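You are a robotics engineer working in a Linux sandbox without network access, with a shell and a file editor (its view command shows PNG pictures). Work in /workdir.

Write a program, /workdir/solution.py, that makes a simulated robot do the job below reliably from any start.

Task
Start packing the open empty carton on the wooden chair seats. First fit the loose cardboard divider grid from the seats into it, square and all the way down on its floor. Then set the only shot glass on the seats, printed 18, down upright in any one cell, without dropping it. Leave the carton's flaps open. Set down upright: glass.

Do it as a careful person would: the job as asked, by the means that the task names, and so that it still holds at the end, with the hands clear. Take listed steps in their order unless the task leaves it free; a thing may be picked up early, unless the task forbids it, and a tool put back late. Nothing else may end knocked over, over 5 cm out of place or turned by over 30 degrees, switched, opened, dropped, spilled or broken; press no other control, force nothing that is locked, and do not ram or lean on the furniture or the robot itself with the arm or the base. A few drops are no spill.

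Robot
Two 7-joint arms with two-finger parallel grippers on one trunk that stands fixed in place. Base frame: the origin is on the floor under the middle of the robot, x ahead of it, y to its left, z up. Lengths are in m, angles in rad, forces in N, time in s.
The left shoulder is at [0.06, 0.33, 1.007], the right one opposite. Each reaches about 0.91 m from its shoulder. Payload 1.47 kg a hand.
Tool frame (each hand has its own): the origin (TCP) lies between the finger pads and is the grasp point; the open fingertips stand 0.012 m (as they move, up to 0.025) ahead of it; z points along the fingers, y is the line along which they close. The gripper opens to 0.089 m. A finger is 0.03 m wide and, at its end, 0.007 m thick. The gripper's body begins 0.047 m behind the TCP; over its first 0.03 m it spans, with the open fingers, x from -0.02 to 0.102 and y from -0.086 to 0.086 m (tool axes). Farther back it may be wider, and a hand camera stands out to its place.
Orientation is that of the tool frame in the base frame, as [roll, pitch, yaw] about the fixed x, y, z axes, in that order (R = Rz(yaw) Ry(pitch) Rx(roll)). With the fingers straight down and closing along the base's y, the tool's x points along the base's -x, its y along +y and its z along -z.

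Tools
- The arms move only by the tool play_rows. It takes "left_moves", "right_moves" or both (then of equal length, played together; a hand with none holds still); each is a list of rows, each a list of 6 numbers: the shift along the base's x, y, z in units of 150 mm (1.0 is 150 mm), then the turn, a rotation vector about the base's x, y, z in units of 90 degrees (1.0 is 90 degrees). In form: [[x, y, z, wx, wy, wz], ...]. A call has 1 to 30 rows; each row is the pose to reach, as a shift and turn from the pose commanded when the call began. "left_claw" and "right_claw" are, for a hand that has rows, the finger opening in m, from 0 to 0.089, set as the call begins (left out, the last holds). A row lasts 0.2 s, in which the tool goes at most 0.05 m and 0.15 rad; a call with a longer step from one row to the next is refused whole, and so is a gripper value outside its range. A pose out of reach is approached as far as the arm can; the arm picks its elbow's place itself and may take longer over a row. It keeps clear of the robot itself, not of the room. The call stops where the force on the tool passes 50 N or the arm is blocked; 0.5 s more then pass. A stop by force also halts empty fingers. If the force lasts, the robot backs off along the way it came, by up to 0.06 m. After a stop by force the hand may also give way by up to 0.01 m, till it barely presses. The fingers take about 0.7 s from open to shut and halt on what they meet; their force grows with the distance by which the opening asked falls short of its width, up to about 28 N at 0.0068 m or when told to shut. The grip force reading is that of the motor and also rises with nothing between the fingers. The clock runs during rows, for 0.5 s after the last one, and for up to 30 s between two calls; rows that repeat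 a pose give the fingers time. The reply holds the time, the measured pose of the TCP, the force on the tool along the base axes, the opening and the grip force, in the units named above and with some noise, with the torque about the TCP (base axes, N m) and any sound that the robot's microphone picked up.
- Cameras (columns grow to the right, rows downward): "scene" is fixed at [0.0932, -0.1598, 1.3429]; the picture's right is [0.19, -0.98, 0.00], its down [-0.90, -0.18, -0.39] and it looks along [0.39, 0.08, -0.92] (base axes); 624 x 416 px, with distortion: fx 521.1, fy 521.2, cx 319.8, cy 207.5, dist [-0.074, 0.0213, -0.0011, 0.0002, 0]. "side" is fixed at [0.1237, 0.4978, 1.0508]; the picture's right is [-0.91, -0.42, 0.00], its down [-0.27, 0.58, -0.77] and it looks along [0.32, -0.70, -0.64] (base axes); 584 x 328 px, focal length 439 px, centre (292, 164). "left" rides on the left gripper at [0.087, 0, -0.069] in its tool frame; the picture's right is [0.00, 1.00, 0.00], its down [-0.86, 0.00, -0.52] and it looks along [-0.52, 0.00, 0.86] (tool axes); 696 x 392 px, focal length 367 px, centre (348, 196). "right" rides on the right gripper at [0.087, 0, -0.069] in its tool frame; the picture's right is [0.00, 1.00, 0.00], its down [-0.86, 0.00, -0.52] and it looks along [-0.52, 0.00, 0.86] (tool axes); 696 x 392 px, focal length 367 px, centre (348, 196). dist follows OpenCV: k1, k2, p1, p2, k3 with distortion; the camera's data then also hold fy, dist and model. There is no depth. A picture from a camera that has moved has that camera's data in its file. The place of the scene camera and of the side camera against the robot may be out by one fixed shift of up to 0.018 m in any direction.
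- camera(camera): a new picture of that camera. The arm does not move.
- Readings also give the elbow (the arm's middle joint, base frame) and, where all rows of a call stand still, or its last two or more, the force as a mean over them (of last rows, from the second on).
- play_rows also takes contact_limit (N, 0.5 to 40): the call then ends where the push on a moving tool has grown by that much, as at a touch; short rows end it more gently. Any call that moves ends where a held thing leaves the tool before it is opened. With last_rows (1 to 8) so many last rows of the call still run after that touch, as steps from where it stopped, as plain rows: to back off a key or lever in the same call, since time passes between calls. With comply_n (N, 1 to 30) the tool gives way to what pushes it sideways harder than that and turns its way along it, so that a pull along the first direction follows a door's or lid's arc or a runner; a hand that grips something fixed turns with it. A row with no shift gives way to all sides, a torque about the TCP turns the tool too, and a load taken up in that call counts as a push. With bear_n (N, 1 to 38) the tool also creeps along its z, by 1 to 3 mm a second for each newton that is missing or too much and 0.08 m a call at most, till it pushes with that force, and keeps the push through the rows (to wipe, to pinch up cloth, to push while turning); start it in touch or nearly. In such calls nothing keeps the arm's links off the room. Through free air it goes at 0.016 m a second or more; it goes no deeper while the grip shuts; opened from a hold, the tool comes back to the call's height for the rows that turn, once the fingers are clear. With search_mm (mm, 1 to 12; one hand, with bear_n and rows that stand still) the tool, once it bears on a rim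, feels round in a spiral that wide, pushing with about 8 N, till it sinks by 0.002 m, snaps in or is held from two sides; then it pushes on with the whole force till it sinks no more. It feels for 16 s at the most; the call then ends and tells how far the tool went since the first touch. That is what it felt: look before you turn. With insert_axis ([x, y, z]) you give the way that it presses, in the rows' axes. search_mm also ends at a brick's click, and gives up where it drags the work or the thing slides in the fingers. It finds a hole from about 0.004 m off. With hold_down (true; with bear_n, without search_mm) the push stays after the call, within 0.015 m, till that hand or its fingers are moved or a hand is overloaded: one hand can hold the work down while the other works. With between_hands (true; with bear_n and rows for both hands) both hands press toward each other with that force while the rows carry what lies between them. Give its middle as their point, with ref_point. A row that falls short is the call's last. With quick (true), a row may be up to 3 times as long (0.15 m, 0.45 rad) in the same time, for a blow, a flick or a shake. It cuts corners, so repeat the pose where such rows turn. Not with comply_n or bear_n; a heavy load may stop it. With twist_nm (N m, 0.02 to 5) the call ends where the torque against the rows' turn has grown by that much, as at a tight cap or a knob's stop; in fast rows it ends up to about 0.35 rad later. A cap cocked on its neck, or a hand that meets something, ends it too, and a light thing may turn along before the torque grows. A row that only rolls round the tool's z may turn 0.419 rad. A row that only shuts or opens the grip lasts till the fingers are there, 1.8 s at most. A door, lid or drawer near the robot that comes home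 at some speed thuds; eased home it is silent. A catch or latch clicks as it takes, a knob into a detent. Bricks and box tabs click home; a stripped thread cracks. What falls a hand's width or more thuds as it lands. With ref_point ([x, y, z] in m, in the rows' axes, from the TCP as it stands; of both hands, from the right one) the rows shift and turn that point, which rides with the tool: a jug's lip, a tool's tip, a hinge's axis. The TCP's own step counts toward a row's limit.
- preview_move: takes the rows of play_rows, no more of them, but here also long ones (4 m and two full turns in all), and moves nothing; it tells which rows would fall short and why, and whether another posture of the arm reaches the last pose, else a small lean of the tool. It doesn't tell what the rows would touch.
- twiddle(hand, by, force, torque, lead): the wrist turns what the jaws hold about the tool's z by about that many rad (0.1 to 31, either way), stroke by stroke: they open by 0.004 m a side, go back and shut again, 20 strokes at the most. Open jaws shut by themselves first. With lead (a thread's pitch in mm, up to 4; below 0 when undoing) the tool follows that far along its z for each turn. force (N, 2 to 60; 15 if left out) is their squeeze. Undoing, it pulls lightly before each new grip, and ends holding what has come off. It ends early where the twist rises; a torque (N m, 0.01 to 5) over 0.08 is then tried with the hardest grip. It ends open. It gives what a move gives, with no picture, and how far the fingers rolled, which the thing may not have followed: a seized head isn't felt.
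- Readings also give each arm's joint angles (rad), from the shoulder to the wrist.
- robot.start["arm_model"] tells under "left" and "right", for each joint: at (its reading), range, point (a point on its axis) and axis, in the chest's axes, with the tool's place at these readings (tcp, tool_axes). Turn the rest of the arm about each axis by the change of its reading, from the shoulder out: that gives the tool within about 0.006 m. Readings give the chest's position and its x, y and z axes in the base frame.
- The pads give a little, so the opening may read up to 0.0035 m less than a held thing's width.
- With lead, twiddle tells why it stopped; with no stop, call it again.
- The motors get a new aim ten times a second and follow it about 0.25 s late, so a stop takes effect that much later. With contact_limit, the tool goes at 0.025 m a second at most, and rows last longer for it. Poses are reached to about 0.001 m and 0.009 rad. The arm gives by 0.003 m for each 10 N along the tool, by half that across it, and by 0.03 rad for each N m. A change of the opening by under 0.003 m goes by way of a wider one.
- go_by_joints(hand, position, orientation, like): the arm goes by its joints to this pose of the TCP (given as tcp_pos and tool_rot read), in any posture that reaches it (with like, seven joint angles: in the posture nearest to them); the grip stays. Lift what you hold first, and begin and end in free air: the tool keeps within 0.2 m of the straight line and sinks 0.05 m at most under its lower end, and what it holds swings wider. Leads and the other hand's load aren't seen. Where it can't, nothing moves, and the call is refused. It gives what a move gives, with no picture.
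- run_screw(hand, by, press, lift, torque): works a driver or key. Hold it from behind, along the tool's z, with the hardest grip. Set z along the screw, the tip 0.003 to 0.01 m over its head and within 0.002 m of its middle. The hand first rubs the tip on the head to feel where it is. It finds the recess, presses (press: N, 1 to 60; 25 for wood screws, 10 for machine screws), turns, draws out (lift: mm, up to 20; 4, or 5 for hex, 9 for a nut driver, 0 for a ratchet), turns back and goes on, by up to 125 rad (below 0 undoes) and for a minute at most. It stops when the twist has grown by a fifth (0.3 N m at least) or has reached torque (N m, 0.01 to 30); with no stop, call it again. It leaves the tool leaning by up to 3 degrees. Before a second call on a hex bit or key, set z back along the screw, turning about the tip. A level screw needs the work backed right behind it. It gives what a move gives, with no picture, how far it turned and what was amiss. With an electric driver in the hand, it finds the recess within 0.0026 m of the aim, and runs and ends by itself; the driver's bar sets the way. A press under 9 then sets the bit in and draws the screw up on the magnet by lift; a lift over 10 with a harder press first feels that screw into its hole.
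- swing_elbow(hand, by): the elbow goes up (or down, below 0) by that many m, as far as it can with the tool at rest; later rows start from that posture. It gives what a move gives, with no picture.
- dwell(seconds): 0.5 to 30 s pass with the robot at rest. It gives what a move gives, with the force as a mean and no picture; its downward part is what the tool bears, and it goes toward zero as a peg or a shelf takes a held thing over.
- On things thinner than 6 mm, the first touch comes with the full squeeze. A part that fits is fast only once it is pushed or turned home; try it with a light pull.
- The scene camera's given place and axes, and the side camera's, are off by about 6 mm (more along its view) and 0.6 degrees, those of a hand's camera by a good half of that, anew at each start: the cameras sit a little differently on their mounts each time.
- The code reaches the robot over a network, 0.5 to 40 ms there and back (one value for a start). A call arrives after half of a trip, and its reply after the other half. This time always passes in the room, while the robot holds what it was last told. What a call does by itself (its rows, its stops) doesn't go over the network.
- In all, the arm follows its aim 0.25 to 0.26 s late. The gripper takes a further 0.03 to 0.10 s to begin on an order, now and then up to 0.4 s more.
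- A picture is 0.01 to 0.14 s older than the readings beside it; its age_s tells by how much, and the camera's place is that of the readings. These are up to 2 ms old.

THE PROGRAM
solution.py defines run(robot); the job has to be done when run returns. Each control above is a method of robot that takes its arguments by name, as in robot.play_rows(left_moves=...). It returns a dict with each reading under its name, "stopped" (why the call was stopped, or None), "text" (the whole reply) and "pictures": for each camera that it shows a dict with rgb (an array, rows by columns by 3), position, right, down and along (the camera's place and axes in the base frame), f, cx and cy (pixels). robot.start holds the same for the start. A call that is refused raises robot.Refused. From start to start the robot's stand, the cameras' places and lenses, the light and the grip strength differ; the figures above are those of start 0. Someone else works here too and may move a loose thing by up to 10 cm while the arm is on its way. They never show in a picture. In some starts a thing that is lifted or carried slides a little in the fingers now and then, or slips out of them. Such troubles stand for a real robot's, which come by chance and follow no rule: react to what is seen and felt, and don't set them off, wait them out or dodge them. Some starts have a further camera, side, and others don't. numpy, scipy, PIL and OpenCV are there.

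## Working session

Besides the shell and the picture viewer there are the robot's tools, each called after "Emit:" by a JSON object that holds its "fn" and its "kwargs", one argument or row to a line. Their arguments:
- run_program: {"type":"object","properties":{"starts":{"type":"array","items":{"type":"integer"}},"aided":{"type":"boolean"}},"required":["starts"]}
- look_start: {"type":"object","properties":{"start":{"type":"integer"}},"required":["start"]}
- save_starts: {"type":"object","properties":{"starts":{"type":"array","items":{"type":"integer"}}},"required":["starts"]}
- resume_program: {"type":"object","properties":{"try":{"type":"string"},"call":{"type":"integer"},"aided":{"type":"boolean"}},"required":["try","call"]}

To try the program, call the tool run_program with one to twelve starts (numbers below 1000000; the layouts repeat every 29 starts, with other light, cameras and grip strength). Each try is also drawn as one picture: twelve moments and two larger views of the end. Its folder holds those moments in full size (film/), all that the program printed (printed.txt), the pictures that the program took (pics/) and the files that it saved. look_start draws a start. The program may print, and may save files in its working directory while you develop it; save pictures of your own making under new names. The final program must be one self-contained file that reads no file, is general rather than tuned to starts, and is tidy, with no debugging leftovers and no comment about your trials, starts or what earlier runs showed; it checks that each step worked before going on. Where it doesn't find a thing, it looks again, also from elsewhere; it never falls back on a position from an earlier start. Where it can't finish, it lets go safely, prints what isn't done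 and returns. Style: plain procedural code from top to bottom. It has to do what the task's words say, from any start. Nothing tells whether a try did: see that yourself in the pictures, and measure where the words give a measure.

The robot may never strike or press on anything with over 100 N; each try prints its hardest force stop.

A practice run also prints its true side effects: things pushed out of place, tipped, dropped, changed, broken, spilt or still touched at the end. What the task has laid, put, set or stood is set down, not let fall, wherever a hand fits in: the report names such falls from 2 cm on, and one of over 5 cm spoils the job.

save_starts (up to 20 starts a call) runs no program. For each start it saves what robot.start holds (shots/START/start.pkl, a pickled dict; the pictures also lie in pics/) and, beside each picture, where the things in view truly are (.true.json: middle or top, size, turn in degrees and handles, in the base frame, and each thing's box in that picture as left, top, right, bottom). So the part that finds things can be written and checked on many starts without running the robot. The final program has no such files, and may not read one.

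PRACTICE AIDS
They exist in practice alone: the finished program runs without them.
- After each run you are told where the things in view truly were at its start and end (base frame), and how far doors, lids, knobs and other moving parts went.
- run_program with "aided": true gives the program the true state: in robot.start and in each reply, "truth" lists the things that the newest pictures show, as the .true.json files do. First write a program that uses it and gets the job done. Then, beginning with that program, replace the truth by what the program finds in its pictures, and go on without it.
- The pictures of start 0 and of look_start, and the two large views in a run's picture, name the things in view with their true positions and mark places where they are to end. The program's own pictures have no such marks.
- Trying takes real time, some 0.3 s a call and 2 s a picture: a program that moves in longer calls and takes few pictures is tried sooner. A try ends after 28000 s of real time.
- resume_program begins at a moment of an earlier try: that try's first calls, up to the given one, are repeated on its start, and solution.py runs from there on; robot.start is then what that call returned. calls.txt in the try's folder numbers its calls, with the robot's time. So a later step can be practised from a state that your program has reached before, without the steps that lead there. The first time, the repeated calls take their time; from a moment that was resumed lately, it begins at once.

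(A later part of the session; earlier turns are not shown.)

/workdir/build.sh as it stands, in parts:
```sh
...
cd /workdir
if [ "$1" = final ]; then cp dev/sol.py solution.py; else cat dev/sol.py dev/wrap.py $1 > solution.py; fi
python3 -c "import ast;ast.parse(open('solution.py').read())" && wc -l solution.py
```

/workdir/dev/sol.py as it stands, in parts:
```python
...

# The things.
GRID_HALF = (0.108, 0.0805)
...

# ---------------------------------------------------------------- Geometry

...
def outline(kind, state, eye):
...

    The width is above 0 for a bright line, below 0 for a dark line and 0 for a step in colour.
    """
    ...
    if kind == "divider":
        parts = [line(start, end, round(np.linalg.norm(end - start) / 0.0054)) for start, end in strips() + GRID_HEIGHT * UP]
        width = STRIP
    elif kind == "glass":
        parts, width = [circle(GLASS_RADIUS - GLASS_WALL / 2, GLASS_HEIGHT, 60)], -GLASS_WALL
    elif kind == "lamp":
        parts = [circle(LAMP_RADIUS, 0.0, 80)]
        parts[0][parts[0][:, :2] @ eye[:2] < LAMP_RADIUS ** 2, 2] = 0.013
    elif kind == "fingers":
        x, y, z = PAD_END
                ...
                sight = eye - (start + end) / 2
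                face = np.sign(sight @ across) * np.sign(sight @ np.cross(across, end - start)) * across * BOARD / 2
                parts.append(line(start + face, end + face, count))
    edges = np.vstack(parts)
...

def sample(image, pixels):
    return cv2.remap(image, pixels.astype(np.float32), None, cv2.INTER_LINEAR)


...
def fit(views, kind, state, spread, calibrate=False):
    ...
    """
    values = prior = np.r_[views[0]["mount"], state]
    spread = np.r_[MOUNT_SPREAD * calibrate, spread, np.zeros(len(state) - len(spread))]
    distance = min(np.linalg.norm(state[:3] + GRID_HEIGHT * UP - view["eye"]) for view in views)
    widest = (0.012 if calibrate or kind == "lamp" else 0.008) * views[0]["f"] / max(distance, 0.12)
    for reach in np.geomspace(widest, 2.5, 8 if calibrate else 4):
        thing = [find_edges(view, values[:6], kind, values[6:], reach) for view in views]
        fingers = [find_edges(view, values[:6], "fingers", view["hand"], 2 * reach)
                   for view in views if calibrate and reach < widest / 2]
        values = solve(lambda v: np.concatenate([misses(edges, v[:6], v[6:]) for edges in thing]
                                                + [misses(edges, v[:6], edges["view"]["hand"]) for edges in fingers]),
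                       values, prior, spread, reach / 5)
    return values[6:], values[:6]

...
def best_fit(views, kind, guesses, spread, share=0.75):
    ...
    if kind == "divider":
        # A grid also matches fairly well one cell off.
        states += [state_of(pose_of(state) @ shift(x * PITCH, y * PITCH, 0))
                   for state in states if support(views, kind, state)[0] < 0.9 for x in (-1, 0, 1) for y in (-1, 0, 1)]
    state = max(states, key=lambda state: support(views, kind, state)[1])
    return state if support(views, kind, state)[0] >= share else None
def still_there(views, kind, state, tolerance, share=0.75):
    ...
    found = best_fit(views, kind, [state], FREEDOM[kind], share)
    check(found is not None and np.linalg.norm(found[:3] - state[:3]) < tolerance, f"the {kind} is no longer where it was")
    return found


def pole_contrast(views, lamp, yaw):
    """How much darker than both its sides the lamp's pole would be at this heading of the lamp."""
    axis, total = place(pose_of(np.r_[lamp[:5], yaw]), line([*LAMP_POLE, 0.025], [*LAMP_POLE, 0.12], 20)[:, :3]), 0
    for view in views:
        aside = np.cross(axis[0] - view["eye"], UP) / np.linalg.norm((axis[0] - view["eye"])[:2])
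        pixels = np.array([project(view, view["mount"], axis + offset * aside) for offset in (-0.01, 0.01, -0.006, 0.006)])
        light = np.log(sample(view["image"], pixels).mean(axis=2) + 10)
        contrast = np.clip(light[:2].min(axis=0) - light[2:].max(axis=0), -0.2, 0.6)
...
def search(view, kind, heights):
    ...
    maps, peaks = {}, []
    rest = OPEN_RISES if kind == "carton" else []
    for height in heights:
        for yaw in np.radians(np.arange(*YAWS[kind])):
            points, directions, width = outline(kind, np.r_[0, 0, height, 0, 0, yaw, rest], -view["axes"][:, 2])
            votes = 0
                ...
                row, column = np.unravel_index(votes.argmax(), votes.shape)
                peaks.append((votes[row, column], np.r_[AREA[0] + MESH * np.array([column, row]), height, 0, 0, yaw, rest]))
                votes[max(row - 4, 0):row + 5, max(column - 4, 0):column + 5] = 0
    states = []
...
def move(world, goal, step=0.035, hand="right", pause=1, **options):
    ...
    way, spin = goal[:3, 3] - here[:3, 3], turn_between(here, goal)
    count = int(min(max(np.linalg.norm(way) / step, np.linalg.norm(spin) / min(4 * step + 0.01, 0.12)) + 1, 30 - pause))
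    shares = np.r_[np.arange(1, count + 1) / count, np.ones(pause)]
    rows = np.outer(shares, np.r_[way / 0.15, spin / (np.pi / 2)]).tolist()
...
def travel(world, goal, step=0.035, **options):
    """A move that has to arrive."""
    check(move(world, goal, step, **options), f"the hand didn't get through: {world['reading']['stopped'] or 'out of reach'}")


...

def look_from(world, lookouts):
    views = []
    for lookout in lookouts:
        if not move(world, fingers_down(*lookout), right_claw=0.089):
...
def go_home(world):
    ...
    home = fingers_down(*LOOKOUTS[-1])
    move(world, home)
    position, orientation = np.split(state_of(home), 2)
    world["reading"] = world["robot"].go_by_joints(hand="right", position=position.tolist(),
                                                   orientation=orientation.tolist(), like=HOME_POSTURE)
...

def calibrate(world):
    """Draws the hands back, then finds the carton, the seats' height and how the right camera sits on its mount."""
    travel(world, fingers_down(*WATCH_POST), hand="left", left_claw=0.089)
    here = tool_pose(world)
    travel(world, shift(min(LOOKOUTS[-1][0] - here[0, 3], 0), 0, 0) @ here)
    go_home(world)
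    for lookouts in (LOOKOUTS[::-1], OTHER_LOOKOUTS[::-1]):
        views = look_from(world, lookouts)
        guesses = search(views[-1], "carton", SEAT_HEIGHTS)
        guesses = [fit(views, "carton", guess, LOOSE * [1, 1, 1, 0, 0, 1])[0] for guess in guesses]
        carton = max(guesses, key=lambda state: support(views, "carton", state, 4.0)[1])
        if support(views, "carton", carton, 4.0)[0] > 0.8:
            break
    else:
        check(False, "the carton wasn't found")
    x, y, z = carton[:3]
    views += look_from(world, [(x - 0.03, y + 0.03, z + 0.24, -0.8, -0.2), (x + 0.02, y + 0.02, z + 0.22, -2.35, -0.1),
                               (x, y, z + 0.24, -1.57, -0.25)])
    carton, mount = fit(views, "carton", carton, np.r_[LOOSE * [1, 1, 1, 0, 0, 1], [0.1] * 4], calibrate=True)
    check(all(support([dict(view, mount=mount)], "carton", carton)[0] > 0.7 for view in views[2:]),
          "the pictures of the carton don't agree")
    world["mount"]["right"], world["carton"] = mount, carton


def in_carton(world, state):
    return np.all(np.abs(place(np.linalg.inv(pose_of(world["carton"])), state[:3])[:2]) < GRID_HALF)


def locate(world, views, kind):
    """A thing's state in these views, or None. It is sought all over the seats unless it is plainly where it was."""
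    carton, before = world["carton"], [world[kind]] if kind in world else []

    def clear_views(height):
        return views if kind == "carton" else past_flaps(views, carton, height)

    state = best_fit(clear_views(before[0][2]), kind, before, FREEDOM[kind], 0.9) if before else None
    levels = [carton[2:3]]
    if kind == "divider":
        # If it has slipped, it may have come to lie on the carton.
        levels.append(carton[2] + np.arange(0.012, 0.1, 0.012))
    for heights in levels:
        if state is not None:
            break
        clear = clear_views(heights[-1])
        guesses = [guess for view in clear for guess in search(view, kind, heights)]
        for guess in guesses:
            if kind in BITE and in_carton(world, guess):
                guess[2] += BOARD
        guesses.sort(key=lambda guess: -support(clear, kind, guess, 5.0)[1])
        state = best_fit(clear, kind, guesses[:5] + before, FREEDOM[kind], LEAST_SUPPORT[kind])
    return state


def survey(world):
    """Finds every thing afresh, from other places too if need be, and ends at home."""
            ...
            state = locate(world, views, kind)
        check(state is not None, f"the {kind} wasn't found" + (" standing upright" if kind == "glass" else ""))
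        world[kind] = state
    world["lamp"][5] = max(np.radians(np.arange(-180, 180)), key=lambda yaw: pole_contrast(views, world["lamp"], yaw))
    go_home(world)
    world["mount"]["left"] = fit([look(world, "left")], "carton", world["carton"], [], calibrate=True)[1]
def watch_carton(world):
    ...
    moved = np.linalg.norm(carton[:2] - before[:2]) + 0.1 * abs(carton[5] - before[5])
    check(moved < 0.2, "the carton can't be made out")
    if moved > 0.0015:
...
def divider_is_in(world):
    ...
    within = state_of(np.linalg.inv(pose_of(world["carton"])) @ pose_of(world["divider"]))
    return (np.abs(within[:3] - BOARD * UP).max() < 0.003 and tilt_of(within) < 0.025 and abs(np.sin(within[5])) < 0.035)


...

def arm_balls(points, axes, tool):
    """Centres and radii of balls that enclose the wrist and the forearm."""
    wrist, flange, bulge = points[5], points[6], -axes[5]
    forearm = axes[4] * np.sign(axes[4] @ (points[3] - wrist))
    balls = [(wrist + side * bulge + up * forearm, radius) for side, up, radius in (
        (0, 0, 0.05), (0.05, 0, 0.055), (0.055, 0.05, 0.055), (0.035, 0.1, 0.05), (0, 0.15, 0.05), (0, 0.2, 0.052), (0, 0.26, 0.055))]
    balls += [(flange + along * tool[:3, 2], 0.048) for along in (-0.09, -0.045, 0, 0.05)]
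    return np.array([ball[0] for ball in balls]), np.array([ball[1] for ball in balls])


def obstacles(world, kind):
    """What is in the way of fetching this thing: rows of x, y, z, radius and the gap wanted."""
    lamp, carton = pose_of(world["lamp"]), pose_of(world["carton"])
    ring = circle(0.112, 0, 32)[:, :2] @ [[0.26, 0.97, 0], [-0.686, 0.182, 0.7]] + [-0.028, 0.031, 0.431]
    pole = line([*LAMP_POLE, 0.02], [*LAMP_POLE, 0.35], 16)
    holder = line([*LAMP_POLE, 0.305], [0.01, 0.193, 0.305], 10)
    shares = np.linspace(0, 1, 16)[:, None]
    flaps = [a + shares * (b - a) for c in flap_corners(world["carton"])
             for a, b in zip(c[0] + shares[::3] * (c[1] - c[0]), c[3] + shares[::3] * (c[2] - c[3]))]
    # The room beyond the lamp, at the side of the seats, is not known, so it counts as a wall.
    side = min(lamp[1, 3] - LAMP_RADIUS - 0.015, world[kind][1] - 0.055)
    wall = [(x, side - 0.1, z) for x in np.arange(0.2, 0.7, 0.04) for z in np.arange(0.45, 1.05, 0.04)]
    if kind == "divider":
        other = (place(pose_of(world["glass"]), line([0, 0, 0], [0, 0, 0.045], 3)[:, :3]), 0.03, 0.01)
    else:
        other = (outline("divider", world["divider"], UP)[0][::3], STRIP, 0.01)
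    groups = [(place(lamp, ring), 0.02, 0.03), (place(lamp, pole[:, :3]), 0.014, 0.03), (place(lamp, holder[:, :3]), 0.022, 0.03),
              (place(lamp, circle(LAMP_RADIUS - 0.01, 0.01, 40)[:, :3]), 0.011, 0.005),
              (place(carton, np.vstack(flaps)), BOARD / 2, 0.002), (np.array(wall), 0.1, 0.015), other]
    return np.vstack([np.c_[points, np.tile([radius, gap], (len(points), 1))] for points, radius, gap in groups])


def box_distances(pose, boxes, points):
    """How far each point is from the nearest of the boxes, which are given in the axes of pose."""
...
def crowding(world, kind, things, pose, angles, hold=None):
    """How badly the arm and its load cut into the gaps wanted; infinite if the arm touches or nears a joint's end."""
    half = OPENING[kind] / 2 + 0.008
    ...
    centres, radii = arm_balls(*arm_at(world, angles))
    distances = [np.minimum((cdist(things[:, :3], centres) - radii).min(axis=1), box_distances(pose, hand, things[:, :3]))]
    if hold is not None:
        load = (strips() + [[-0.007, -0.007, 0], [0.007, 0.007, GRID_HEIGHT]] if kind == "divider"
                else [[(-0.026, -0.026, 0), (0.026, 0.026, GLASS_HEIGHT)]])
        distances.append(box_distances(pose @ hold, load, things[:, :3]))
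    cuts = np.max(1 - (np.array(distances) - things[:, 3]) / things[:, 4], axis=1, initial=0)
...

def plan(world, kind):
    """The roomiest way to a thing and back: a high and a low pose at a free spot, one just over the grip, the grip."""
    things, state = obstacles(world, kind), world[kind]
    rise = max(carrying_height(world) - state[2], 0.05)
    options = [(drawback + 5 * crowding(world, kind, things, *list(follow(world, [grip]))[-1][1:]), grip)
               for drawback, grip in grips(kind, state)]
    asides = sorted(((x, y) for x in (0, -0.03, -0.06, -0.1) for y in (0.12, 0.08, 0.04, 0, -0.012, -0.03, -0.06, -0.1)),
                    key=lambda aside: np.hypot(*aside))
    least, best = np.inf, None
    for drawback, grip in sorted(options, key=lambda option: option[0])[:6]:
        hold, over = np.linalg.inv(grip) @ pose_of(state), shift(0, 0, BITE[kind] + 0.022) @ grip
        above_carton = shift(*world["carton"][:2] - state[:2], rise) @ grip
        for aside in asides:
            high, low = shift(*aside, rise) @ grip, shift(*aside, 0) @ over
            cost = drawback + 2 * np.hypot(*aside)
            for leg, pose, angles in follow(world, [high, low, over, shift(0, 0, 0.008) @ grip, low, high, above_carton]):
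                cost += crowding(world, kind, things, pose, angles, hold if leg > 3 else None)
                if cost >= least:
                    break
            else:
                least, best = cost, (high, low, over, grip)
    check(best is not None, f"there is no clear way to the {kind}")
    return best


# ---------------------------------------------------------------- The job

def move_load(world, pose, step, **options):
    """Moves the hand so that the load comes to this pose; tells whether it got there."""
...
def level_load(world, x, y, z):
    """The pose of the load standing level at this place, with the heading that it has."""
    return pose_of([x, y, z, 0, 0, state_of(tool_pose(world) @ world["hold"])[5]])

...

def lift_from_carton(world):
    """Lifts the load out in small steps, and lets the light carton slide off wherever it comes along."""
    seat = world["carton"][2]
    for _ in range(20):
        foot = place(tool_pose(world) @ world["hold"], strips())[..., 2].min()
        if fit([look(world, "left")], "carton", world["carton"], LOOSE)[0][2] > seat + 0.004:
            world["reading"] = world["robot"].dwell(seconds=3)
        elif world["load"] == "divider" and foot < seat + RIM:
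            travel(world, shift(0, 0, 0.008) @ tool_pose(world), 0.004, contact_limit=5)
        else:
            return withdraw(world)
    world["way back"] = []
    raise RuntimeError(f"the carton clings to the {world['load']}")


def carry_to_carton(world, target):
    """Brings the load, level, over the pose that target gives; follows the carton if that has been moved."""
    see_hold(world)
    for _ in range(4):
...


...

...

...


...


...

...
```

```bash
cd /workdir; ./sm.sh runs/016_* | cut -c1-260; for r in runs/016_*; do grep ">> survey" $r/trace.txt | head -1 | sed "s/.*'divider': \[\([-0-9.]*\), \([-0-9.]*\).*'glass': \[\([-0-9.]*\), \([-0-9.]*\).*/\1 \2 | \3 \4/"; done; for k in divider glass lamp carton; do echo; echo -n "$k: "; cat runs/016*/trace.txt | grep "fit $k" | sed 's/.*\] \[\([0-9.]*\),.*/\1/' | sort -n | uniq -c | head -8| awk '{printf "%s:%s ",$2,$1}'; done; echo; grep -l "no longer\|met something" runs/00[7-9]*/printed.txt runs/01[0-3]*/printed.txt
```

```text
runs/016_start101 96 calls; 
[0.3,0.3,-62.9,-0.7,-1.4,1573.0] [0.1,0.6,-62.6,-1.7,-3.8,1573.3] [0.2,0.4,-62.6,-0.4,-1.4,1572.4] [2.0,0.3,-76.1,-18.2,-0.1,1570.7] [2.0,0.3,-76.1,-18.2,-0.1,1570.7] [2.0,0.3,-76.1,-18.2,-0.1,1570.7] [2.0,0.3,-76.1,-18.2,-0.1,1570.7] 
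runs/016_start271828 96 calls; 
[-0.3,-0.0,-62.4,3.1,-2.5,1569.6] [-0.1,-0.1,-62.4,0.9,-1.6,1569.5] [-0.3,0.1,-62.4,5.2,-1.7,1569.1] [0.4,0.5,-76.9,-7.0,3.5,1563.6] [0.4,0.5,-76.9,-7.0,3.5,1563.6] [0.4,0.5,-76.9,-7.0,3.5,1563.6] [0.4,0.5,-76.9,-7.0,3.5,1563.6] 
runs/016_start31415 96 calls; 
[-0.8,-0.3,-60.8,2.1,-0.7,1571.2] [-1.0,-0.2,-61.2,-0.8,-0.3,1572.4] [-1.0,-0.0,-61.2,1.5,4.0,1570.7] [1.0,-0.6,-76.6,-5.0,1.6,1568.6] [1.0,-0.6,-76.6,-5.0,1.6,1568.6] [1.0,-0.6,-76.6,-5.0,1.6,1568.6] [1.0,-0.6,-76.6,-5.0,1.6,1568.6] 
runs/016_start420911 96 calls; 
[0.1,-0.6,-61.3,-0.6,-2.8,1571.0] [0.1,-0.2,-61.4,-0.2,-2.8,1571.0] [0.2,-0.5,-61.5,-2.9,-1.3,1570.8] [-0.8,1.0,-77.6,2.0,-3.6,1577.6] [-0.8,1.0,-77.6,2.0,-3.6,1577.6] [-0.8,1.0,-77.6,2.0,-3.6,1577.6] [-0.8,1.0,-77.6,2.0,-3.6,1577.6] 
runs/016_start5207 96 calls; 
[-1.6,0.7,-62.6,-0.7,-1.8,1572.3] [-1.8,0.6,-62.8,-2.3,-1.1,1572.2] [-2.1,0.6,-63.0,0.2,-3.7,1571.7] [-0.1,-0.4,-77.6,-4.0,3.6,1572.6] [-0.1,-0.4,-77.6,-4.0,3.6,1572.6] [-0.1,-0.4,-77.6,-4.0,3.6,1572.6] [-0.1,-0.4,-77.6,-4.0,3.6,1572.6] 
runs/016_start777001 96 calls; 
[-0.5,0.1,-61.9,-3.6,0.4,1570.5] [-0.9,0.1,-62.1,-4.6,1.5,1571.3] [-0.8,0.3,-62.4,-0.6,-1.2,1570.6] [-0.4,0.6,-76.6,2.0,-5.6,1570.6] [-0.4,0.6,-76.6,2.0,-5.6,1570.6] [-0.4,0.6,-76.6,2.0,-5.6,1570.6] [-0.4,0.6,-76.6,2.0,-5.6,1570.6] 
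runs/016_start81344 96 calls; 
[-0.2,-0.8,-62.5,-4.2,-1.7,1571.3] [-0.3,-0.5,-62.6,-4.9,-0.4,1571.0] [-0.0,-0.9,-62.5,-5.0,3.3,1571.2] [0.1,0.3,-76.2,-3.0,-3.6,1569.6] [0.1,0.3,-76.2,-3.0,-3.6,1569.6] [0.0,-0.3,-75.2,-3.2,-8.8,1569.6] [0.0,-0.3,-75.2,-3.2,-8.8,1569.6] 
runs/016_start999983 96 calls; 
[-1.0,-0.2,-61.3,1.5,-1.7,1574.6] [-1.5,-0.0,-61.6,0.8,-1.4,1573.2] [-1.0,-0.2,-61.4,2.3,0.5,1572.0] [0.7,0.7,-76.7,-0.0,-0.6,1576.6] [0.7,0.7,-76.7,-0.0,-0.6,1576.6] [0.7,0.7,-76.7,-0.0,-0.6,1576.6] [0.7,0.7,-76.7,-0.0,-0.6,1576.6] 
500.3 -189.9 | 420.4 -369.8
499.1 -190.8 | 419.2 -370.6
499.7 -189.5 | 419.2 -369.2
499.2 -190.5 | 419.3 -370.6
500.2 -240.8 | 420.0 -420.7
499.5 -241.1 | 418.7 -420.5
499.3 -190.3 | 418.9 -369.7
500.8 -190.0 | 420.1 -369.6

divider: 0.81:1 0.83:2 0.84:2 0.85:1 0.87:2 0.88:4 0.89:1 0.9:2 
glass: 0.85:1 0.95:2 0.96:1 0.97:6 0.98:4 0.99:4 1.0:24 
lamp: 0.89:3 0.9:2 0.91:3 0.92:2 0.93:3 0.94:5 0.95:4 0.96:3 
carton: 0.76:1 0.78:2 0.79:5 0.8:1 0.81:2 0.82:2 0.83:1 0.84:2 
runs/009_start3/printed.txt
runs/012_start18/printed.txt
runs/012_start21/printed.txt
runs/013_start23/printed.txt
runs/013_start29/printed.txt
runs/013_start30/printed.txt
runs/013_start33/printed.txt
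```

```bash
cd /workdir; cat runs/016*/trace.txt | awk '/ pic /{tag=$4} /fit (divider|glass|carton)/{s=$(NF-1); gsub(/[\[,]/,"",s); k=tag" "$2; if(!(k in m)||s<m[k])m[k]=s; n[k]++; t[k]+=s} END{for(k in m)print k,n[k],"min",m[k],"mean",t[k]/n[k]}' | sort; ./tr.sh runs/016_start81344 150 | grep -v TRUTH | sed -n '/>> take_hold/,$p' | tail -42 | head -36
```

```text
see_hold divider 40 min 0.81 mean 0.9365
see_hold glass 2 min 0.85 mean 0.9
survey carton 24 min 0.94 mean 0.972083
survey divider 24 min 0.99 mean 0.999167
survey glass 24 min 0.96 mean 0.992083
take_hold divider 16 min 0.95 mean 0.98125
take_hold glass 16 min 0.95 mean 0.9875
watch_carton carton 16 min 0.76 mean 0.8025
t=151.8 {} at [418.7, -368.5, 488.4] F [0.5, 0.4, -0.7] M [-0.04, 0.03, 0.04] w 0.0703 
t=152.7 {} at [419.0, -369.8, 489.6] F [0.0, -0.7, 0.7] M [-0.02, -0.03, 0.0] w 0.0703 
 pic 22 right take_hold
 fit glass ok [418.9, -370.1, 382.2, 0.0, 0.0, 0.0] [1.0, 30.0]
t=155.2 {cl: 2.5} at [419.1, -370.2, 459.0] F [-0.2, 0.0, 0.5] M [0.02, -0.02, -0.01] w 0.0703 
 pic 23 right take_hold
 fit glass ok [419.3, -370.1, 382.2, 0.0, 0.0, 0.0] [0.97, 28.0]
t=156.8 {claw: 0.0} at [419.3, -370.2, 458.4] F [-0.2, 1.3, 0.1] M [0.01, -0.01, 0.02] w 0.0503 
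>> take_hold cpu 2.7 
t=158.2 {cl: 5} at [419.6, -370.3, 466.1] F [0.7, -0.6, -0.8] M [0.03, 0.01, 0.04] w 0.0503 
t=159.9 {cl: 3} at [418.0, -368.9, 489.5] F [0.5, -0.4, -0.7] M [-0.01, -0.02, 0.01] w 0.0503 
t=161.6 {} at [418.9, -369.0, 589.4] F [0.7, -0.7, -0.7] M [0.01, 0.01, 0.01] w 0.0503 
 pic 24 right see_hold
>> see_hold cpu 0.0 (hold, [0.1, 0.3, -76.2, -3.0, -3.6, 1569.6], world, [419.2, -368.9, 513.2, -1.0, -4.2, -8.0])
t=166.0 {} at [477.0, 74.1, 589.1] F [0.0, 0.5, 0.1] M [-0.03, 0.03, 0.0] w 0.0503 
 pic 25 left watch_carton
 fit carton ok [504.6, 75.2, 382.2, 0.0, 0.0, -1.4] [0.82, 77.0]
>> watch_carton cpu 0.2 (0.2, [504.6, 75.4, 382.2, 0.0, 0.0, -1.4])
t=169.3 {cl: 2.5} at [477.8, 75.8, 532.1] F [0.1, 0.3, -0.7] M [0.0, 0.01, -0.06] w 0.0503 
 pic 26 right see_hold
>> see_hold cpu 0.0 (hold, [0.1, 0.3, -76.2, -3.0, -3.6, 1569.6], world, [477.8, 75.9, 455.9, -1.0, -0.0, -8.0])
 fit divider ok [504.0, 75.3, 385.1, 7.9, -0.8, -0.9] [0.81, 52.5]
t=172.2 {cl: 2.5} at [476.1, 75.1, 491.0] F [-0.8, -0.3, -0.3] M [0.04, 0.03, 0.02] w 0.0503 
 pic 27 right see_hold
 fit glass ok [475.2, 75.7, 415.8, 5.8, -0.2, -8.0] [0.85, 21.0]
>> see_hold cpu 0.1 (hold, [0.0, -0.3, -75.2, -3.2, -8.8, 1569.6], world, [475.2, 75.7, 415.8, 5.8, -0.2, -8.0])
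 fit divider ok [503.9, 75.2, 385.0, 6.5, -1.8, -1.4] [0.9, 61.0]
t=176.2 {cl: 2} at [477.2, 74.5, 464.0] F [1.1, -0.3, -0.2] M [-0.03, -0.05, 0.0] w 0.0503 stopped in row 16 (right hand): the force on the tool chang
 pic 28 right see_hold
>> see_hold cpu 0.0 (hold, [0.0, -0.3, -75.2, -3.2, -8.8, 1569.6], world, [476.4, 75.1, 388.8, 5.8, -2.2, -8.0])
>> lower_glass cpu 0.7 True
t=178.0 {claw: 0.064} at [477.2, 74.5, 464.0] F [0.4, 0.0, 0.0] M [0.0, 0.01, 0.0] w 0.0638 
t=179.7 {} at [477.0, 74.1, 487.1] F [0.1, -0.1, -0.1] M [-0.01, 0.02, 0.01] w 0.0638 
t=182.6 {} at [476.7, 74.1, 589.4] F [0.0, 0.5, 0.0] M [0.01, 0.02, 0.01] w 0.0638 
t=183.6 {} at [477.7, 74.1, 588.1] F [0.2, -0.5, -0.2] M [0.0, -0.05, -0.01] w 0.0638 
>> clear_hand cpu 0.0 
```

```bash
cd /workdir; cp dev/sol.py dev/sol_v3.py; python3 - <<'E'
s=open('dev/sol.py').read()
def rep(a,b,n=1):
    global s
    assert s.count(a)==n,(a,s.count(a))
    s=s.replace(a,b)
a=s.index('# The things.'); b=s.index('# ---------------------------------------------------------------- Geometry')
s=s[:a]+'''# The divider: half its length and width, its height, and the spacing and thickness of its strips.
GRID_HALF = (0.108, 0.0805)
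GRID_HEIGHT = 0.056
PITCH = 0.055
STRIP = 0.002

# The carton: the thickness of its board and the height of its rim. For each flap: its outward direction,
# its hinge's distance and height, its length, and its half width at the hinge and at the tip.
BOARD = 0.003
RIM = 0.069
FLAPS = [((0, -1), 0.0835, 0.0712, 0.1, 0.1113, 0.1113), ((0, 1), 0.0835, 0.0714, 0.0653, 0.1113, 0.1113),
         ((-1, 0), 0.111, 0.0702, 0.038, 0.08, 0.0743), ((1, 0), 0.111, 0.0702, 0.038, 0.08, 0.0743)]
OPEN_RISES = np.radians([20, 20, 68, 68])

# The shot glass.
GLASS_HEIGHT = 0.062
GLASS_RADIUS = 0.0252
GLASS_WALL = 0.0016

# The ring light that the arm has to keep clear of: its round foot, and its other parts in the foot's axes.
LAMP_RADIUS = 0.085
LAMP_FOOT_HEIGHT = 0.013
LAMP_POLE = (0.051, -0.0033)
LAMP_ARM_END = (0.01, 0.193, 0.305)
RING_CENTRE = (-0.028, 0.031, 0.431)
RING_PLANE = [(0.26, 0.97, 0), (-0.686, 0.182, 0.7)]
RING_RADIUS = 0.112

# The gripper in tool axes: the end of an open finger's pad, and boxes (low and high corner) round its body.
PAD_END = (0.0138, 0.0447, 0.011)
BODY = [[(-0.02, -0.086, -0.077), (0.102, 0.086, -0.047)], [(-0.04, -0.065, -0.16), (0.04, 0.065, -0.077)],
        [(0.04, -0.02, -0.11), (0.11, 0.02, -0.077)]]
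# Balls round the forearm: how far each lies from the wrist toward its bulge and toward the elbow, and its radius.
FOREARM = np.array([(0, 0, 0.05), (0.05, 0, 0.055), (0.055, 0.05, 0.055), (0.035, 0.1, 0.05), (0, 0.15, 0.05),
                    (0, 0.2, 0.052), (0, 0.26, 0.055)])

# For each thing to pack: the opening round it, how deep the fingertips take it, and the width they then read.
# The glass is taken by the little of it that will stand out above the divider.
OPENING = {"divider": 0.025, "glass": 0.07}
BITE = {"divider": 0.019, "glass": 0.008}
HELD_WIDTH = {"divider": (0.001, 0.006), "glass": (0.044, 0.055)}

# Places to look from (x, y, z, yaw). The last of LOOKOUTS is home, where the right arm takes HOME_POSTURE.
LOOKOUTS = [(0.34, 0.05, 0.68, 0), (0.34, -0.09, 0.72, 0), (0.34, -0.22, 0.70, -0.6)]
OTHER_LOOKOUTS = [(0.36, 0.12, 0.70, -0.8), (0.34, -0.05, 0.64, -1.2), (0.33, -0.20, 0.63, -0.7)]
HOME_POSTURE = [0.2, 0.25, 0.0, 2.8, -0.3, 0.1, -2.1]
WATCH_POST = (0.38, 0.30, 0.88, 0)

# The search for things: its area, mesh and border (in meshes), the heights that a seat may have, the yaws to try
# (from, to and step, in degrees), and the share of an outline that has to lie on edges for a find.
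AREA = np.array([[0.2, -0.6], [0.8, 0.48]])
MESH = 0.003
BORDER = 80
SEAT_HEIGHTS = np.arange(0.33, 0.48, 0.01)
YAWS = {"carton": (-180, 180, 5), "divider": (-90, 90, 3), "glass": (0, 1, 1), "lamp": (0, 1, 1)}
LEAST_SUPPORT = {"carton": 0.75, "divider": 0.88, "glass": 0.75, "lamp": 0.75}

# How freely a fit may change each number of a state, or of a camera's mount.
LOOSE = np.array([0.01, 0.01, 0.01, 0.05, 0.05, 0.05])
LEVEL = LOOSE * [1, 1, 1, 0, 0, 1]
SLIDING = LOOSE * [1, 1, 0, 0, 0, 1]
FREEDOM = {"carton": np.r_[SLIDING, [0.05] * 4], "divider": LOOSE, "glass": SLIDING[:2], "lamp": SLIDING[:2]}
MOUNT_SPREAD = np.array([0.004, 0.004, 0.004, 0.006, 0.006, 0.006])

ROUNDS = 10
UP = np.array([0.0, 0.0, 1.0])


'''+s[b:]
rep('''        parts = [line(start, end, round(np.linalg.norm(end - start) / 0.0054)) for start, end in strips() + GRID_HEIGHT * UP]
        width = STRIP
''','''        tops = strips() + GRID_HEIGHT * UP
        parts, width = [line(start, end, round(np.linalg.norm(end - start) / 0.0054)) for start, end in tops], STRIP
''')
rep('''        parts = [circle(LAMP_RADIUS, 0.0, 80)]
        parts[0][parts[0][:, :2] @ eye[:2] < LAMP_RADIUS ** 2, 2] = 0.013
''','''        # The silhouette is the foot's lower edge on the near side and its upper edge on the far side.
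        foot = circle(LAMP_RADIUS, 0.0, 80)
        foot[foot[:, :2] @ eye[:2] < LAMP_RADIUS ** 2, 2] = LAMP_FOOT_HEIGHT
        parts = [foot]
''')
rep('''                face = np.sign(sight @ across) * np.sign(sight @ np.cross(across, end - start)) * across * BOARD / 2
''','''                face = np.sign((sight @ across) * (sight @ np.cross(across, end - start))) * across * BOARD / 2
''')
rep("The width is above 0 for a bright line, below 0 for a dark line and 0 for a step in colour.","The width is above 0 for a bright line, below 0 for a line that is mostly dark, and 0 for a step in colour.")
rep('''def sample(image, pixels):
''','''def sample(image, pixels):
    """The image's values at a two-dimensional array of pixels."""
''')
rep('''    values = prior = np.r_[views[0]["mount"], state]
    spread = np.r_[MOUNT_SPREAD * calibrate, spread, np.zeros(len(state) - len(spread))]
''','''    values = prior = np.r_[views[0]["mount"], state]
    spread = np.r_[MOUNT_SPREAD if calibrate else np.zeros(6), spread, np.zeros(len(state) - len(spread))]
''')
rep('''    for reach in np.geomspace(widest, 2.5, 8 if calibrate else 4):
''','''
    def residuals(trial):
        return np.concatenate([misses(edges, trial[:6], trial[6:]) for edges in thing]
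                              + [misses(edges, trial[:6], edges["view"]["hand"]) for edges in fingers])

    for reach in np.geomspace(widest, 2.5, 8 if calibrate else 4):
''')
rep('''        values = solve(lambda v: np.concatenate([misses(edges, v[:6], v[6:]) for edges in thing]
                                                + [misses(edges, v[:6], edges["view"]["hand"]) for edges in fingers]),
                       values, prior, spread, reach / 5)
''','''        values = solve(residuals, values, prior, spread, reach / 5)
''')
rep('''        # A grid also matches fairly well one cell off.
        states += [state_of(pose_of(state) @ shift(x * PITCH, y * PITCH, 0))
                   for state in states if support(views, kind, state)[0] < 0.9 for x in (-1, 0, 1) for y in (-1, 0, 1)]
''','''        # A grid that matches only in part may be one cell off.
        doubtful = [state for state in states if support(views, kind, state)[0] < 0.9]
        states += [state_of(pose_of(state) @ shift(x * PITCH, y * PITCH, 0))
                   for state in doubtful for x in (-1, 0, 1) for y in (-1, 0, 1)]
''')
rep('''    check(found is not None and np.linalg.norm(found[:3] - state[:3]) < tolerance, f"the {kind} is no longer where it was")
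''','''    check(found is not None and np.linalg.norm(found[:3] - state[:3]) < tolerance,
          f"the {kind} is no longer where it was")
''')
rep('''    axis, total = place(pose_of(np.r_[lamp[:5], yaw]), line([*LAMP_POLE, 0.025], [*LAMP_POLE, 0.12], 20)[:, :3]), 0
''','''    axis = place(pose_of(np.r_[lamp[:5], yaw]), line([*LAMP_POLE, 0.025], [*LAMP_POLE, 0.12], 20)[:, :3])
    total = 0
''')
rep('''        pixels = np.array([project(view, view["mount"], axis + offset * aside) for offset in (-0.01, 0.01, -0.006, 0.006)])
''','''        pixels = np.array([project(view, view["mount"], axis + k * aside) for k in (-0.01, 0.01, -0.006, 0.006)])
''')
rep('''                peaks.append((votes[row, column], np.r_[AREA[0] + MESH * np.array([column, row]), height, 0, 0, yaw, rest]))
''','''                x, y = AREA[0] + MESH * np.array([column, row])
                peaks.append((votes[row, column], np.r_[x, y, height, 0, 0, yaw, rises]))
''')
rep('''    rest = OPEN_RISES if kind == "carton" else []''','''    rises = OPEN_RISES if kind == "carton" else []''')
rep('''np.r_[0, 0, height, 0, 0, yaw, rest]''','''np.r_[0, 0, height, 0, 0, yaw, rises]''')
rep('''    count = int(min(max(np.linalg.norm(way) / step, np.linalg.norm(spin) / min(4 * step + 0.01, 0.12)) + 1, 30 - pause))
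''','''    spin_step = min(4 * step + 0.01, 0.12)
    count = min(int(max(np.linalg.norm(way) / step, np.linalg.norm(spin) / spin_step)) + 1, 30 - pause)
''')
rep('''    check(move(world, goal, step, **options), f"the hand didn't get through: {world['reading']['stopped'] or 'out of reach'}")
''','''    arrived = move(world, goal, step, **options)
    check(arrived, f"the hand didn't get through: {world['reading']['stopped'] or 'out of reach'}")
''')
rep('''def look_from(world, lookouts):
''','''def look_from(world, lookouts):
    """A view from each of these places; one that the arm's posture doesn't reach is tried again from home."""
''')
rep('''    move(world, home)
    position''','''    move(world, home)
    check(not world["reading"]["stopped"], "the way home is blocked")
    position''')
a=s.index('def calibrate('); b=s.index('def in_carton(')
s=s[:a]+'''def calibrate(world):
    """Draws the hands back, then finds the carton, the seats' height and how the right camera sits on its mount."""
    travel(world, fingers_down(*WATCH_POST), hand="left", left_claw=0.089)
    here = tool_pose(world)
    travel(world, shift(min(LOOKOUTS[-1][0] - here[0, 3], 0), 0, 0) @ here)
    go_home(world)
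    for lookouts in (LOOKOUTS, OTHER_LOOKOUTS):
        views = look_from(world, lookouts[::-1])
        guesses = [fit(views, "carton", guess, LEVEL)[0] for guess in search(views[-1], "carton", SEAT_HEIGHTS)]
        carton = max(guesses, key=lambda state: support(views, "carton", state, 4.0)[1])
        if support(views, "carton", carton, 4.0)[0] > 0.87:
            break
    else:
        raise RuntimeError("the carton wasn't found")
    x, y, z = carton[:3]
    views += look_from(world, [(x - 0.03, y + 0.03, z + 0.24, -0.8, -0.2), (x + 0.02, y + 0.02, z + 0.22, -2.35, -0.1),
                               (x, y, z + 0.24, -1.57, -0.25)])
    carton, mount = fit(views, "carton", carton, np.r_[LEVEL, [0.1] * 4], calibrate=True)
    check(all(support([dict(view, mount=mount)], "carton", carton)[0] > 0.7 for view in views[2:]),
          "the pictures of the carton don't agree")
    world["mount"]["right"], world["carton"] = mount, carton


'''+s[b:]
rep('''def in_carton(world, state):
''','''def in_carton(world, state):
    """Whether the middle of a thing lies within the carton's walls."""
''')
a=s.index('def locate('); b=s.index('def survey(')
s=s[:a]+'''def locate(world, views, kind):
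    """A thing's state in these views, or None. It is sought all over the seats unless it is plainly where it was."""
    carton = world["carton"]

    def clear_views(height):
        return views if kind == "carton" else past_flaps(views, carton, height)

    last_seen = [world[kind]] if kind in world else []
    state = best_fit(clear_views(world[kind][2]), kind, last_seen, FREEDOM[kind], 0.9) if last_seen else None
    levels = [carton[2:3]]
    if kind == "divider":
        # If it has slipped, it may have come to lie on the carton.
        levels.append(carton[2] + np.arange(0.012, 0.1, 0.012))
    while state is None and levels:
        heights = levels.pop(0)
        clear = clear_views(heights[-1])
        guesses = [guess for view in clear for guess in search(view, kind, heights)]
        for guess in guesses:
            if kind in ("divider", "glass") and in_carton(world, guess):
                guess[2] += BOARD
        guesses.sort(key=lambda guess: -support(clear, kind, guess, 5.0)[1])
        state = best_fit(clear, kind, guesses[:5] + last_seen, FREEDOM[kind], LEAST_SUPPORT[kind])
    return state


'''+s[b:]
rep('''        check(state is not None, f"the {kind} wasn't found" + (" standing upright" if kind == "glass" else ""))
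''','''        check(state is not None, f"the {kind} wasn't found standing upright")
''')
rep('''    world["lamp"][5] = max(np.radians(np.arange(-180, 180)), key=lambda yaw: pole_contrast(views, world["lamp"], yaw))
''','''    headings = np.radians(np.arange(-180, 180))
    world["lamp"][5] = max(headings, key=lambda yaw: pole_contrast(views, world["lamp"], yaw))
''')
rep('''    check(moved < 0.2, "the carton can't be made out")''','''    check(moved < 0.2, "the carton is far from where it was")''')
rep('''    return (np.abs(within[:3] - BOARD * UP).max() < 0.003 and tilt_of(within) < 0.025 and abs(np.sin(within[5])) < 0.035)
''','''    return np.abs(within[:3] - BOARD * UP).max() < 0.003 and tilt_of(within) < 0.025 and abs(np.sin(within[5])) < 0.035
''')
a=s.index('def arm_balls('); b=s.index('def box_distances(')
s=s[:a]+'''def arm_balls(points, axes, tool):
    """Centres and radii of balls that enclose the forearm and the wrist."""
    wrist, flange, bulge = points[5], points[6], -axes[5]
    to_elbow = axes[4] * np.sign(axes[4] @ (points[3] - wrist))
    centres = np.vstack([wrist + FOREARM[:, :2] @ [bulge, to_elbow],
                         flange + np.outer([-0.09, -0.045, 0, 0.05], tool[:3, 2])])
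    return centres, np.r_[FOREARM[:, 2], [0.048] * 4]


def obstacles(world, kind):
    """What is in the way of fetching this thing: rows of x, y, z, radius and the gap wanted."""
    lamp, shares = pose_of(world["lamp"]), np.linspace(0, 1, 16)[:, None]
    ring = circle(RING_RADIUS, 0, 32)[:, :2] @ RING_PLANE + RING_CENTRE
    pole = line([*LAMP_POLE, 0.02], [*LAMP_POLE, 0.35], 16)[:, :3]
    arm = line([*LAMP_POLE, LAMP_ARM_END[2]], LAMP_ARM_END, 10)[:, :3]
    foot = circle(LAMP_RADIUS - 0.01, 0.01, 40)[:, :3]
    flaps = [start + shares * (end - start) for a, b, c, d in flap_corners(world["carton"])
             for start, end in zip(a + shares[::3] * (b - a), d + shares[::3] * (c - d))]
    # The room beyond the lamp, at the side of the seats, is not known, so it counts as a wall.
    side = min(lamp[1, 3] - LAMP_RADIUS - 0.015, world[kind][1] - 0.055)
    wall = np.array([(x, side - 0.1, z) for x in np.arange(0.2, 0.7, 0.04) for z in np.arange(0.45, 1.05, 0.04)])
    groups = [(place(lamp, ring), 0.02, 0.03), (place(lamp, pole), 0.014, 0.03), (place(lamp, arm), 0.022, 0.03),
              (place(lamp, foot), 0.011, 0.005), (wall, 0.1, 0.015),
              (place(pose_of(world["carton"]), np.vstack(flaps)), BOARD / 2, 0.002)]
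    if kind == "divider":
        groups.append((place(pose_of(world["glass"]), line([0, 0, 0], [0, 0, 0.045], 3)[:, :3]), 0.03, 0.01))
    else:
        groups.append((outline("divider", world["divider"], UP)[0][::3], STRIP, 0.01))
    return np.vstack([np.c_[points, np.tile([radius, gap], (len(points), 1))] for points, radius, gap in groups])


'''+s[b:]
rep('''    distances = [np.minimum((cdist(things[:, :3], centres) - radii).min(axis=1), box_distances(pose, hand, things[:, :3]))]
''','''    points = things[:, :3]
    distances = [np.minimum((cdist(points, centres) - radii).min(axis=1), box_distances(pose, hand, points))]
''')
rep("box_distances(pose @ hold, load, things[:, :3])","box_distances(pose @ hold, load, points)")
a=s.index('def plan('); b=s.index('# ---------------------------------------------------------------- The job')
s=s[:a]+'''def plan(world, kind):
    """The roomiest way to a thing and back: a high and a low pose at a free spot, one just over the grip, the grip."""
    things, state = obstacles(world, kind), world[kind]
    rise = max(carrying_height(world) - state[2], 0.05)
    options = []
    for drawback, grip in grips(kind, state):
        _, pose, angles = list(follow(world, [grip]))[-1]
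        options.append((drawback + 5 * crowding(world, kind, things, pose, angles), grip))
    asides = [(x, y) for x in (0, -0.03, -0.06, -0.1) for y in (0.12, 0.08, 0.04, 0, -0.012, -0.03, -0.06, -0.1)]
    least, best = np.inf, None
    for drawback, grip in sorted(options, key=lambda option: option[0])[:6]:
        hold = np.linalg.inv(grip) @ pose_of(state)
        over, lifted = shift(0, 0, BITE[kind] + 0.022) @ grip, shift(0, 0, 0.008) @ grip
        over_carton = shift(*world["carton"][:2] - state[:2], rise) @ grip
        for aside in sorted(asides, key=np.linalg.norm):
            high, low = shift(*aside, rise) @ grip, shift(*aside, 0) @ over
            cost = drawback + 2 * np.linalg.norm(aside)
            for leg, pose, angles in follow(world, [high, low, over, lifted, low, high, over_carton]):
                cost += crowding(world, kind, things, pose, angles, hold if leg > 3 else None)
                if cost >= least:
                    break
            else:
                least, best = cost, (high, low, over, grip)
    check(best is not None, f"there is no clear way to the {kind}")
    return best


'''+s[b:]
a=s.index('def lift_from_carton('); b=s.index('def carton_floor(')
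s=s[:a]+'''def lift_from_carton(world):
    """Lifts the load out in small steps, and lets the light carton slide off wherever it comes along."""
    seat = world["carton"][2]
    for _ in range(20):
        carton = fit([look(world, "left")], "carton", world["carton"], LOOSE)[0]
        if carton[2] > seat + 0.004:
            world["reading"] = world["robot"].dwell(seconds=3)
        elif world["load"] == "divider" and place(load_pose(world), strips())[..., 2].min() < seat + RIM:
            travel(world, shift(0, 0, 0.008) @ tool_pose(world), 0.004, contact_limit=5)
        else:
            withdraw(world)
            return
    world["way back"] = []
    raise RuntimeError(f"the carton clings to the {world['load']}")


def carry_to_carton(world, target):
    """Brings the load, level, over the pose that target gives; follows the carton if that has been moved."""
    see_hold(world)
    for _ in range(4):
        pose = at_height(target(world), carrying_height(world))
        lean = np.arccos(np.clip(-(pose @ np.linalg.inv(world["hold"]))[2, 2], -1, 1))
        check(lean < 0.35, f"the {world['load']} has swivelled too far in the fingers")
        here = state_of(load_pose(world))
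        if abs(here[2] - pose[2, 3]) > 0.008 or tilt_of(here) > 0.05:
            check(move_load(world, level_load(world, *here[:2], pose[2, 3]), 0.015), "the load can't be raised")
        check(move_load(world, pose, 0.025), "the way to the carton is blocked")
        world["way out"] = [tool_pose(world)]
        if watch_carton(world) < 0.01:
            return
    raise RuntimeError("the carton doesn't stay in its place")


'''+s[b:]
s=s.replace('(tool_pose(world) @ world["hold"])[','load_pose(world)[').replace('state_of(tool_pose(world) @ world["hold"])','state_of(load_pose(world))').replace('state_ofload_pose(world)[','state_of(load_pose(world))[')
rep('''def move_load(''','''def load_pose(world):
    return tool_pose(world) @ world["hold"]


def move_load(''')
a=s.index('def lower_divider('); b=s.index('def middle_cell(')
s=s[:a]+'''def press_divider(world, floor):
    """Pushes the divider down to this pose on the carton's floor; tells whether it got there."""
    for limit in (2.5, 5):
        move_load(world, shift(0, 0, -0.006) @ floor, 0.003, contact_limit=limit)
        if not 0.002 < load_pose(world)[2, 3] - floor[2, 3] < 0.03:
            break
    see_hold(world)
    state = state_of(load_pose(world))
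    return abs(state[2] - floor[2, 3]) < 0.003 and tilt_of(state) < 0.04


def lower_divider(world):
    """Lowers the divider into the carton; tells whether it has come down on the floor.

    It has only a millimetre of play. So it goes in with one corner low, is drawn against the
    two walls at that corner, and is levelled as it sinks, which lets the other sides in.
    """
    carton_axes = pose_of(world["carton"])[:3, :3]
    level = at_height(carton_floor(world), world["carton"][2] + RIM)
    dipped = level.copy()
    dipped[:3, :3] = turn(carton_axes @ [-0.136, 0.09, 0]) @ level[:3, :3]

    def beside(pose, x, y, z):
        return shift(*carton_axes @ [x, y, z]) @ pose

    check(move_load(world, beside(dipped, -0.002, -0.003, 0.03), 0.01), "the way down to the carton is blocked")
    see_hold(world)
    for goal, step in ((beside(dipped, -0.002, -0.003, 0.001), 0.004), (beside(dipped, 0.003, 0.003, 0), 0.002),
                       (beside(level, 0.0045, 0.005, -0.008), 0.002)):
        if not move_load(world, goal, step, contact_limit=2.5):
            return False
    return press_divider(world, beside(level, 0.0035, 0.004, BOARD - RIM))


'''+s[b:]
a=s.index('def pack('); b=s.index('def withdraw(')
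s=s[:a]+'''def pack(world, kind):
    """Picks a thing up and stands it in the carton; where it catches, lifts it and aims again."""
    target, lower = (carton_floor, lower_divider) if kind == "divider" else (middle_cell, lower_glass)
    take_hold(world, kind)
    if not in_carton(world, world[kind]):
        lift_from_seat(world)
    elif tilt_of(world[kind]) < 0.15 and press_divider(world, carton_floor(world)):
        let_go(world)
        return
    else:
        lift_from_carton(world)
    for _ in range(3):
        carry_to_carton(world, target)
        if lower(world):
            let_go(world)
            return
        lift_from_carton(world)
    raise RuntimeError(f"the {kind} doesn't go in")


'''+s[b:]
a=s.index('def run(')
s=s[:a]+'''def left_to_pack(world):
    """The things that are not yet in their place, in the order of the job."""
    is_in = {"divider": divider_is_in(world), "glass": in_carton(world, world["glass"])}
    return [kind for kind in ("divider", "glass") if not is_in[kind]]


def run(robot):
    # "way out" leads the hand from where it is to free air; "way back" leads its load to where it was taken from.
    world = {"robot": robot, "reading": robot.start, "mount": {"left": np.zeros(6), "right": np.zeros(6)},
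             "load": None, "way out": [], "way back": []}
    kinds = ["divider", "glass"]
    for rounds_left in range(ROUNDS, -1, -1):
        try:
            if "carton" not in world:
                calibrate(world)
            survey(world)
            kinds = left_to_pack(world)
            if not kinds or not rounds_left:
                break
            pack(world, kinds[0])
        except (RuntimeError, robot.Refused) as trouble:
            print(f"Trouble: {trouble}.")
        clear_hand(world)
    if kinds:
        print(f"Not done: the {' and the '.join(kinds)} could not be seen in place in the carton.")
    elif np.any(world["carton"][6:] > np.pi / 2):
        print("Not done: the divider and the glass are in, but a flap is no longer open.")
    else:
        print("Done: the divider is on the carton's floor, the glass stands in a cell and the flaps are open.")
'''
open('dev/sol.py','w').write(s)
E
awk 'length>120{print FILENAME": "FNR": "length}' dev/sol.py; python3 -m pyflakes dev/sol.py 2>&1 | head; grep -n "load_pose" dev/sol.py | cut -c1-130; wc -l dev/sol.py
```

```text
dev/sol.py: 645: 121
dev/sol.py: 674: 121
python3.13: No module named pyflakes
718:def load_pose(world):
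731:    return pose_of([x, y, z, 0, 0, state_of(load_pose(world))[5]])
769:        elif world["load"] == "divider" and place(load_pose(world), strips())[..., 2].min() < seat + RIM:
785:        here = state_of(load_pose(world))
797:    heading = state_of(load_pose(world))[5] if world["load"] == "divider" else world["divider"][5]
814:        if not 0.002 < load_pose(world)[2, 3] - floor[2, 3] < 0.03:
817:    state = state_of(load_pose(world))
862:    state = state_of(load_pose(world))
904:        x, y = load_pose(world)[:2, 3]
942 dev/sol.py
```

```bash
cd /workdir; sed -n '645p;674p' dev/sol.py; python3 - <<'E'
s=open('dev/sol.py').read()
s=s.replace('"""How badly the arm and its load cut into the gaps wanted; infinite if the arm touches or nears a joint\'s end."""','"""How badly the arm and its load cut into the gaps wanted; infinite at a touch or near a joint\'s end."""')
open('dev/sol.py','w').write(s)
import ast,re,collections
t=ast.parse(s)
names=[n.name for n in t.body if isinstance(n,ast.FunctionDef)]+[n.targets[0].id for n in t.body if isinstance(n,ast.Assign)]
print([k for k,v in collections.Counter(names).items() if v>1], [n for n in names if len(re.findall(r'\b'+n+r'\b',s))<2])
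print([n.name for n in t.body if isinstance(n,ast.FunctionDef) and not ast.get_docstring(n)])
E
sed -n '/^def grips/,/^def carrying/p;/^def crowding/,/^def grips/p' dev/sol.py | awk 'length>118'; sed -n '/^def withdraw/,/^def left_to/p' dev/sol.py
```

```text
            angles = angles + np.linalg.pinv(jacobian, 1e-3) @ np.r_[pose[:3, 3] - tool[:3, 3], turn_between(tool, pose)]
        spots += [(x * PITCH, y * PITCH, yaw) for x in (-1.5, -0.5, 0.5, 1.5) for y in (-0.5, 0.5) for yaw in (0, np.pi)]
[] ['run']
['turn', 'turn_between', 'pose_of', 'state_of', 'shift', 'at_height', 'fingers_down', 'place', 'tilt_of', 'check', 'tool_pose', 'set_opening', 'holding', 'load_pose', 'run']
        spots = [(x * PITCH, y * PITCH, yaw) for x in (-1, 0, 1) for y in (-1, 0, 1) for yaw in (-np.pi / 2, np.pi / 2)]
        spots += [(x * PITCH, y * PITCH, yaw) for x in (-1.5, -0.5, 0.5, 1.5) for y in (-0.5, 0.5) for yaw in (0, np.pi)]
def withdraw(world):
    """Goes straight up, then back to free air by the way that the hand came."""
    if world["way out"]:
        here = tool_pose(world)
        move(world, at_height(here, max(here[2, 3], world["way out"][0][2, 3])), 0.01)
    while world["way out"]:
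        move(world, world["way out"].pop(0), 0.025)


def clear_hand(world):
    """Sets down what the hand still holds where it was taken from, and leaves the hand in free air."""
    if holding(world):
        if world["way back"]:
            withdraw(world)
            for pose in world["way back"]:
                if not move(world, pose, 0.01, contact_limit=2.5):
                    break
            world["way out"] = world["way back"][1::-1]
        x, y = load_pose(world)[:2, 3]
        pose = level_load(world, x, y, world["carton"][2] - 0.005)
        move(world, pose @ np.linalg.inv(world["hold"]), 0.004, contact_limit=2.5)
        let_go(world)
    elif world["load"]:
        set_opening(world, OPENING[world["load"]])
    world["load"], world["way back"] = None, []
    withdraw(world)


def left_to_pack(world):
```

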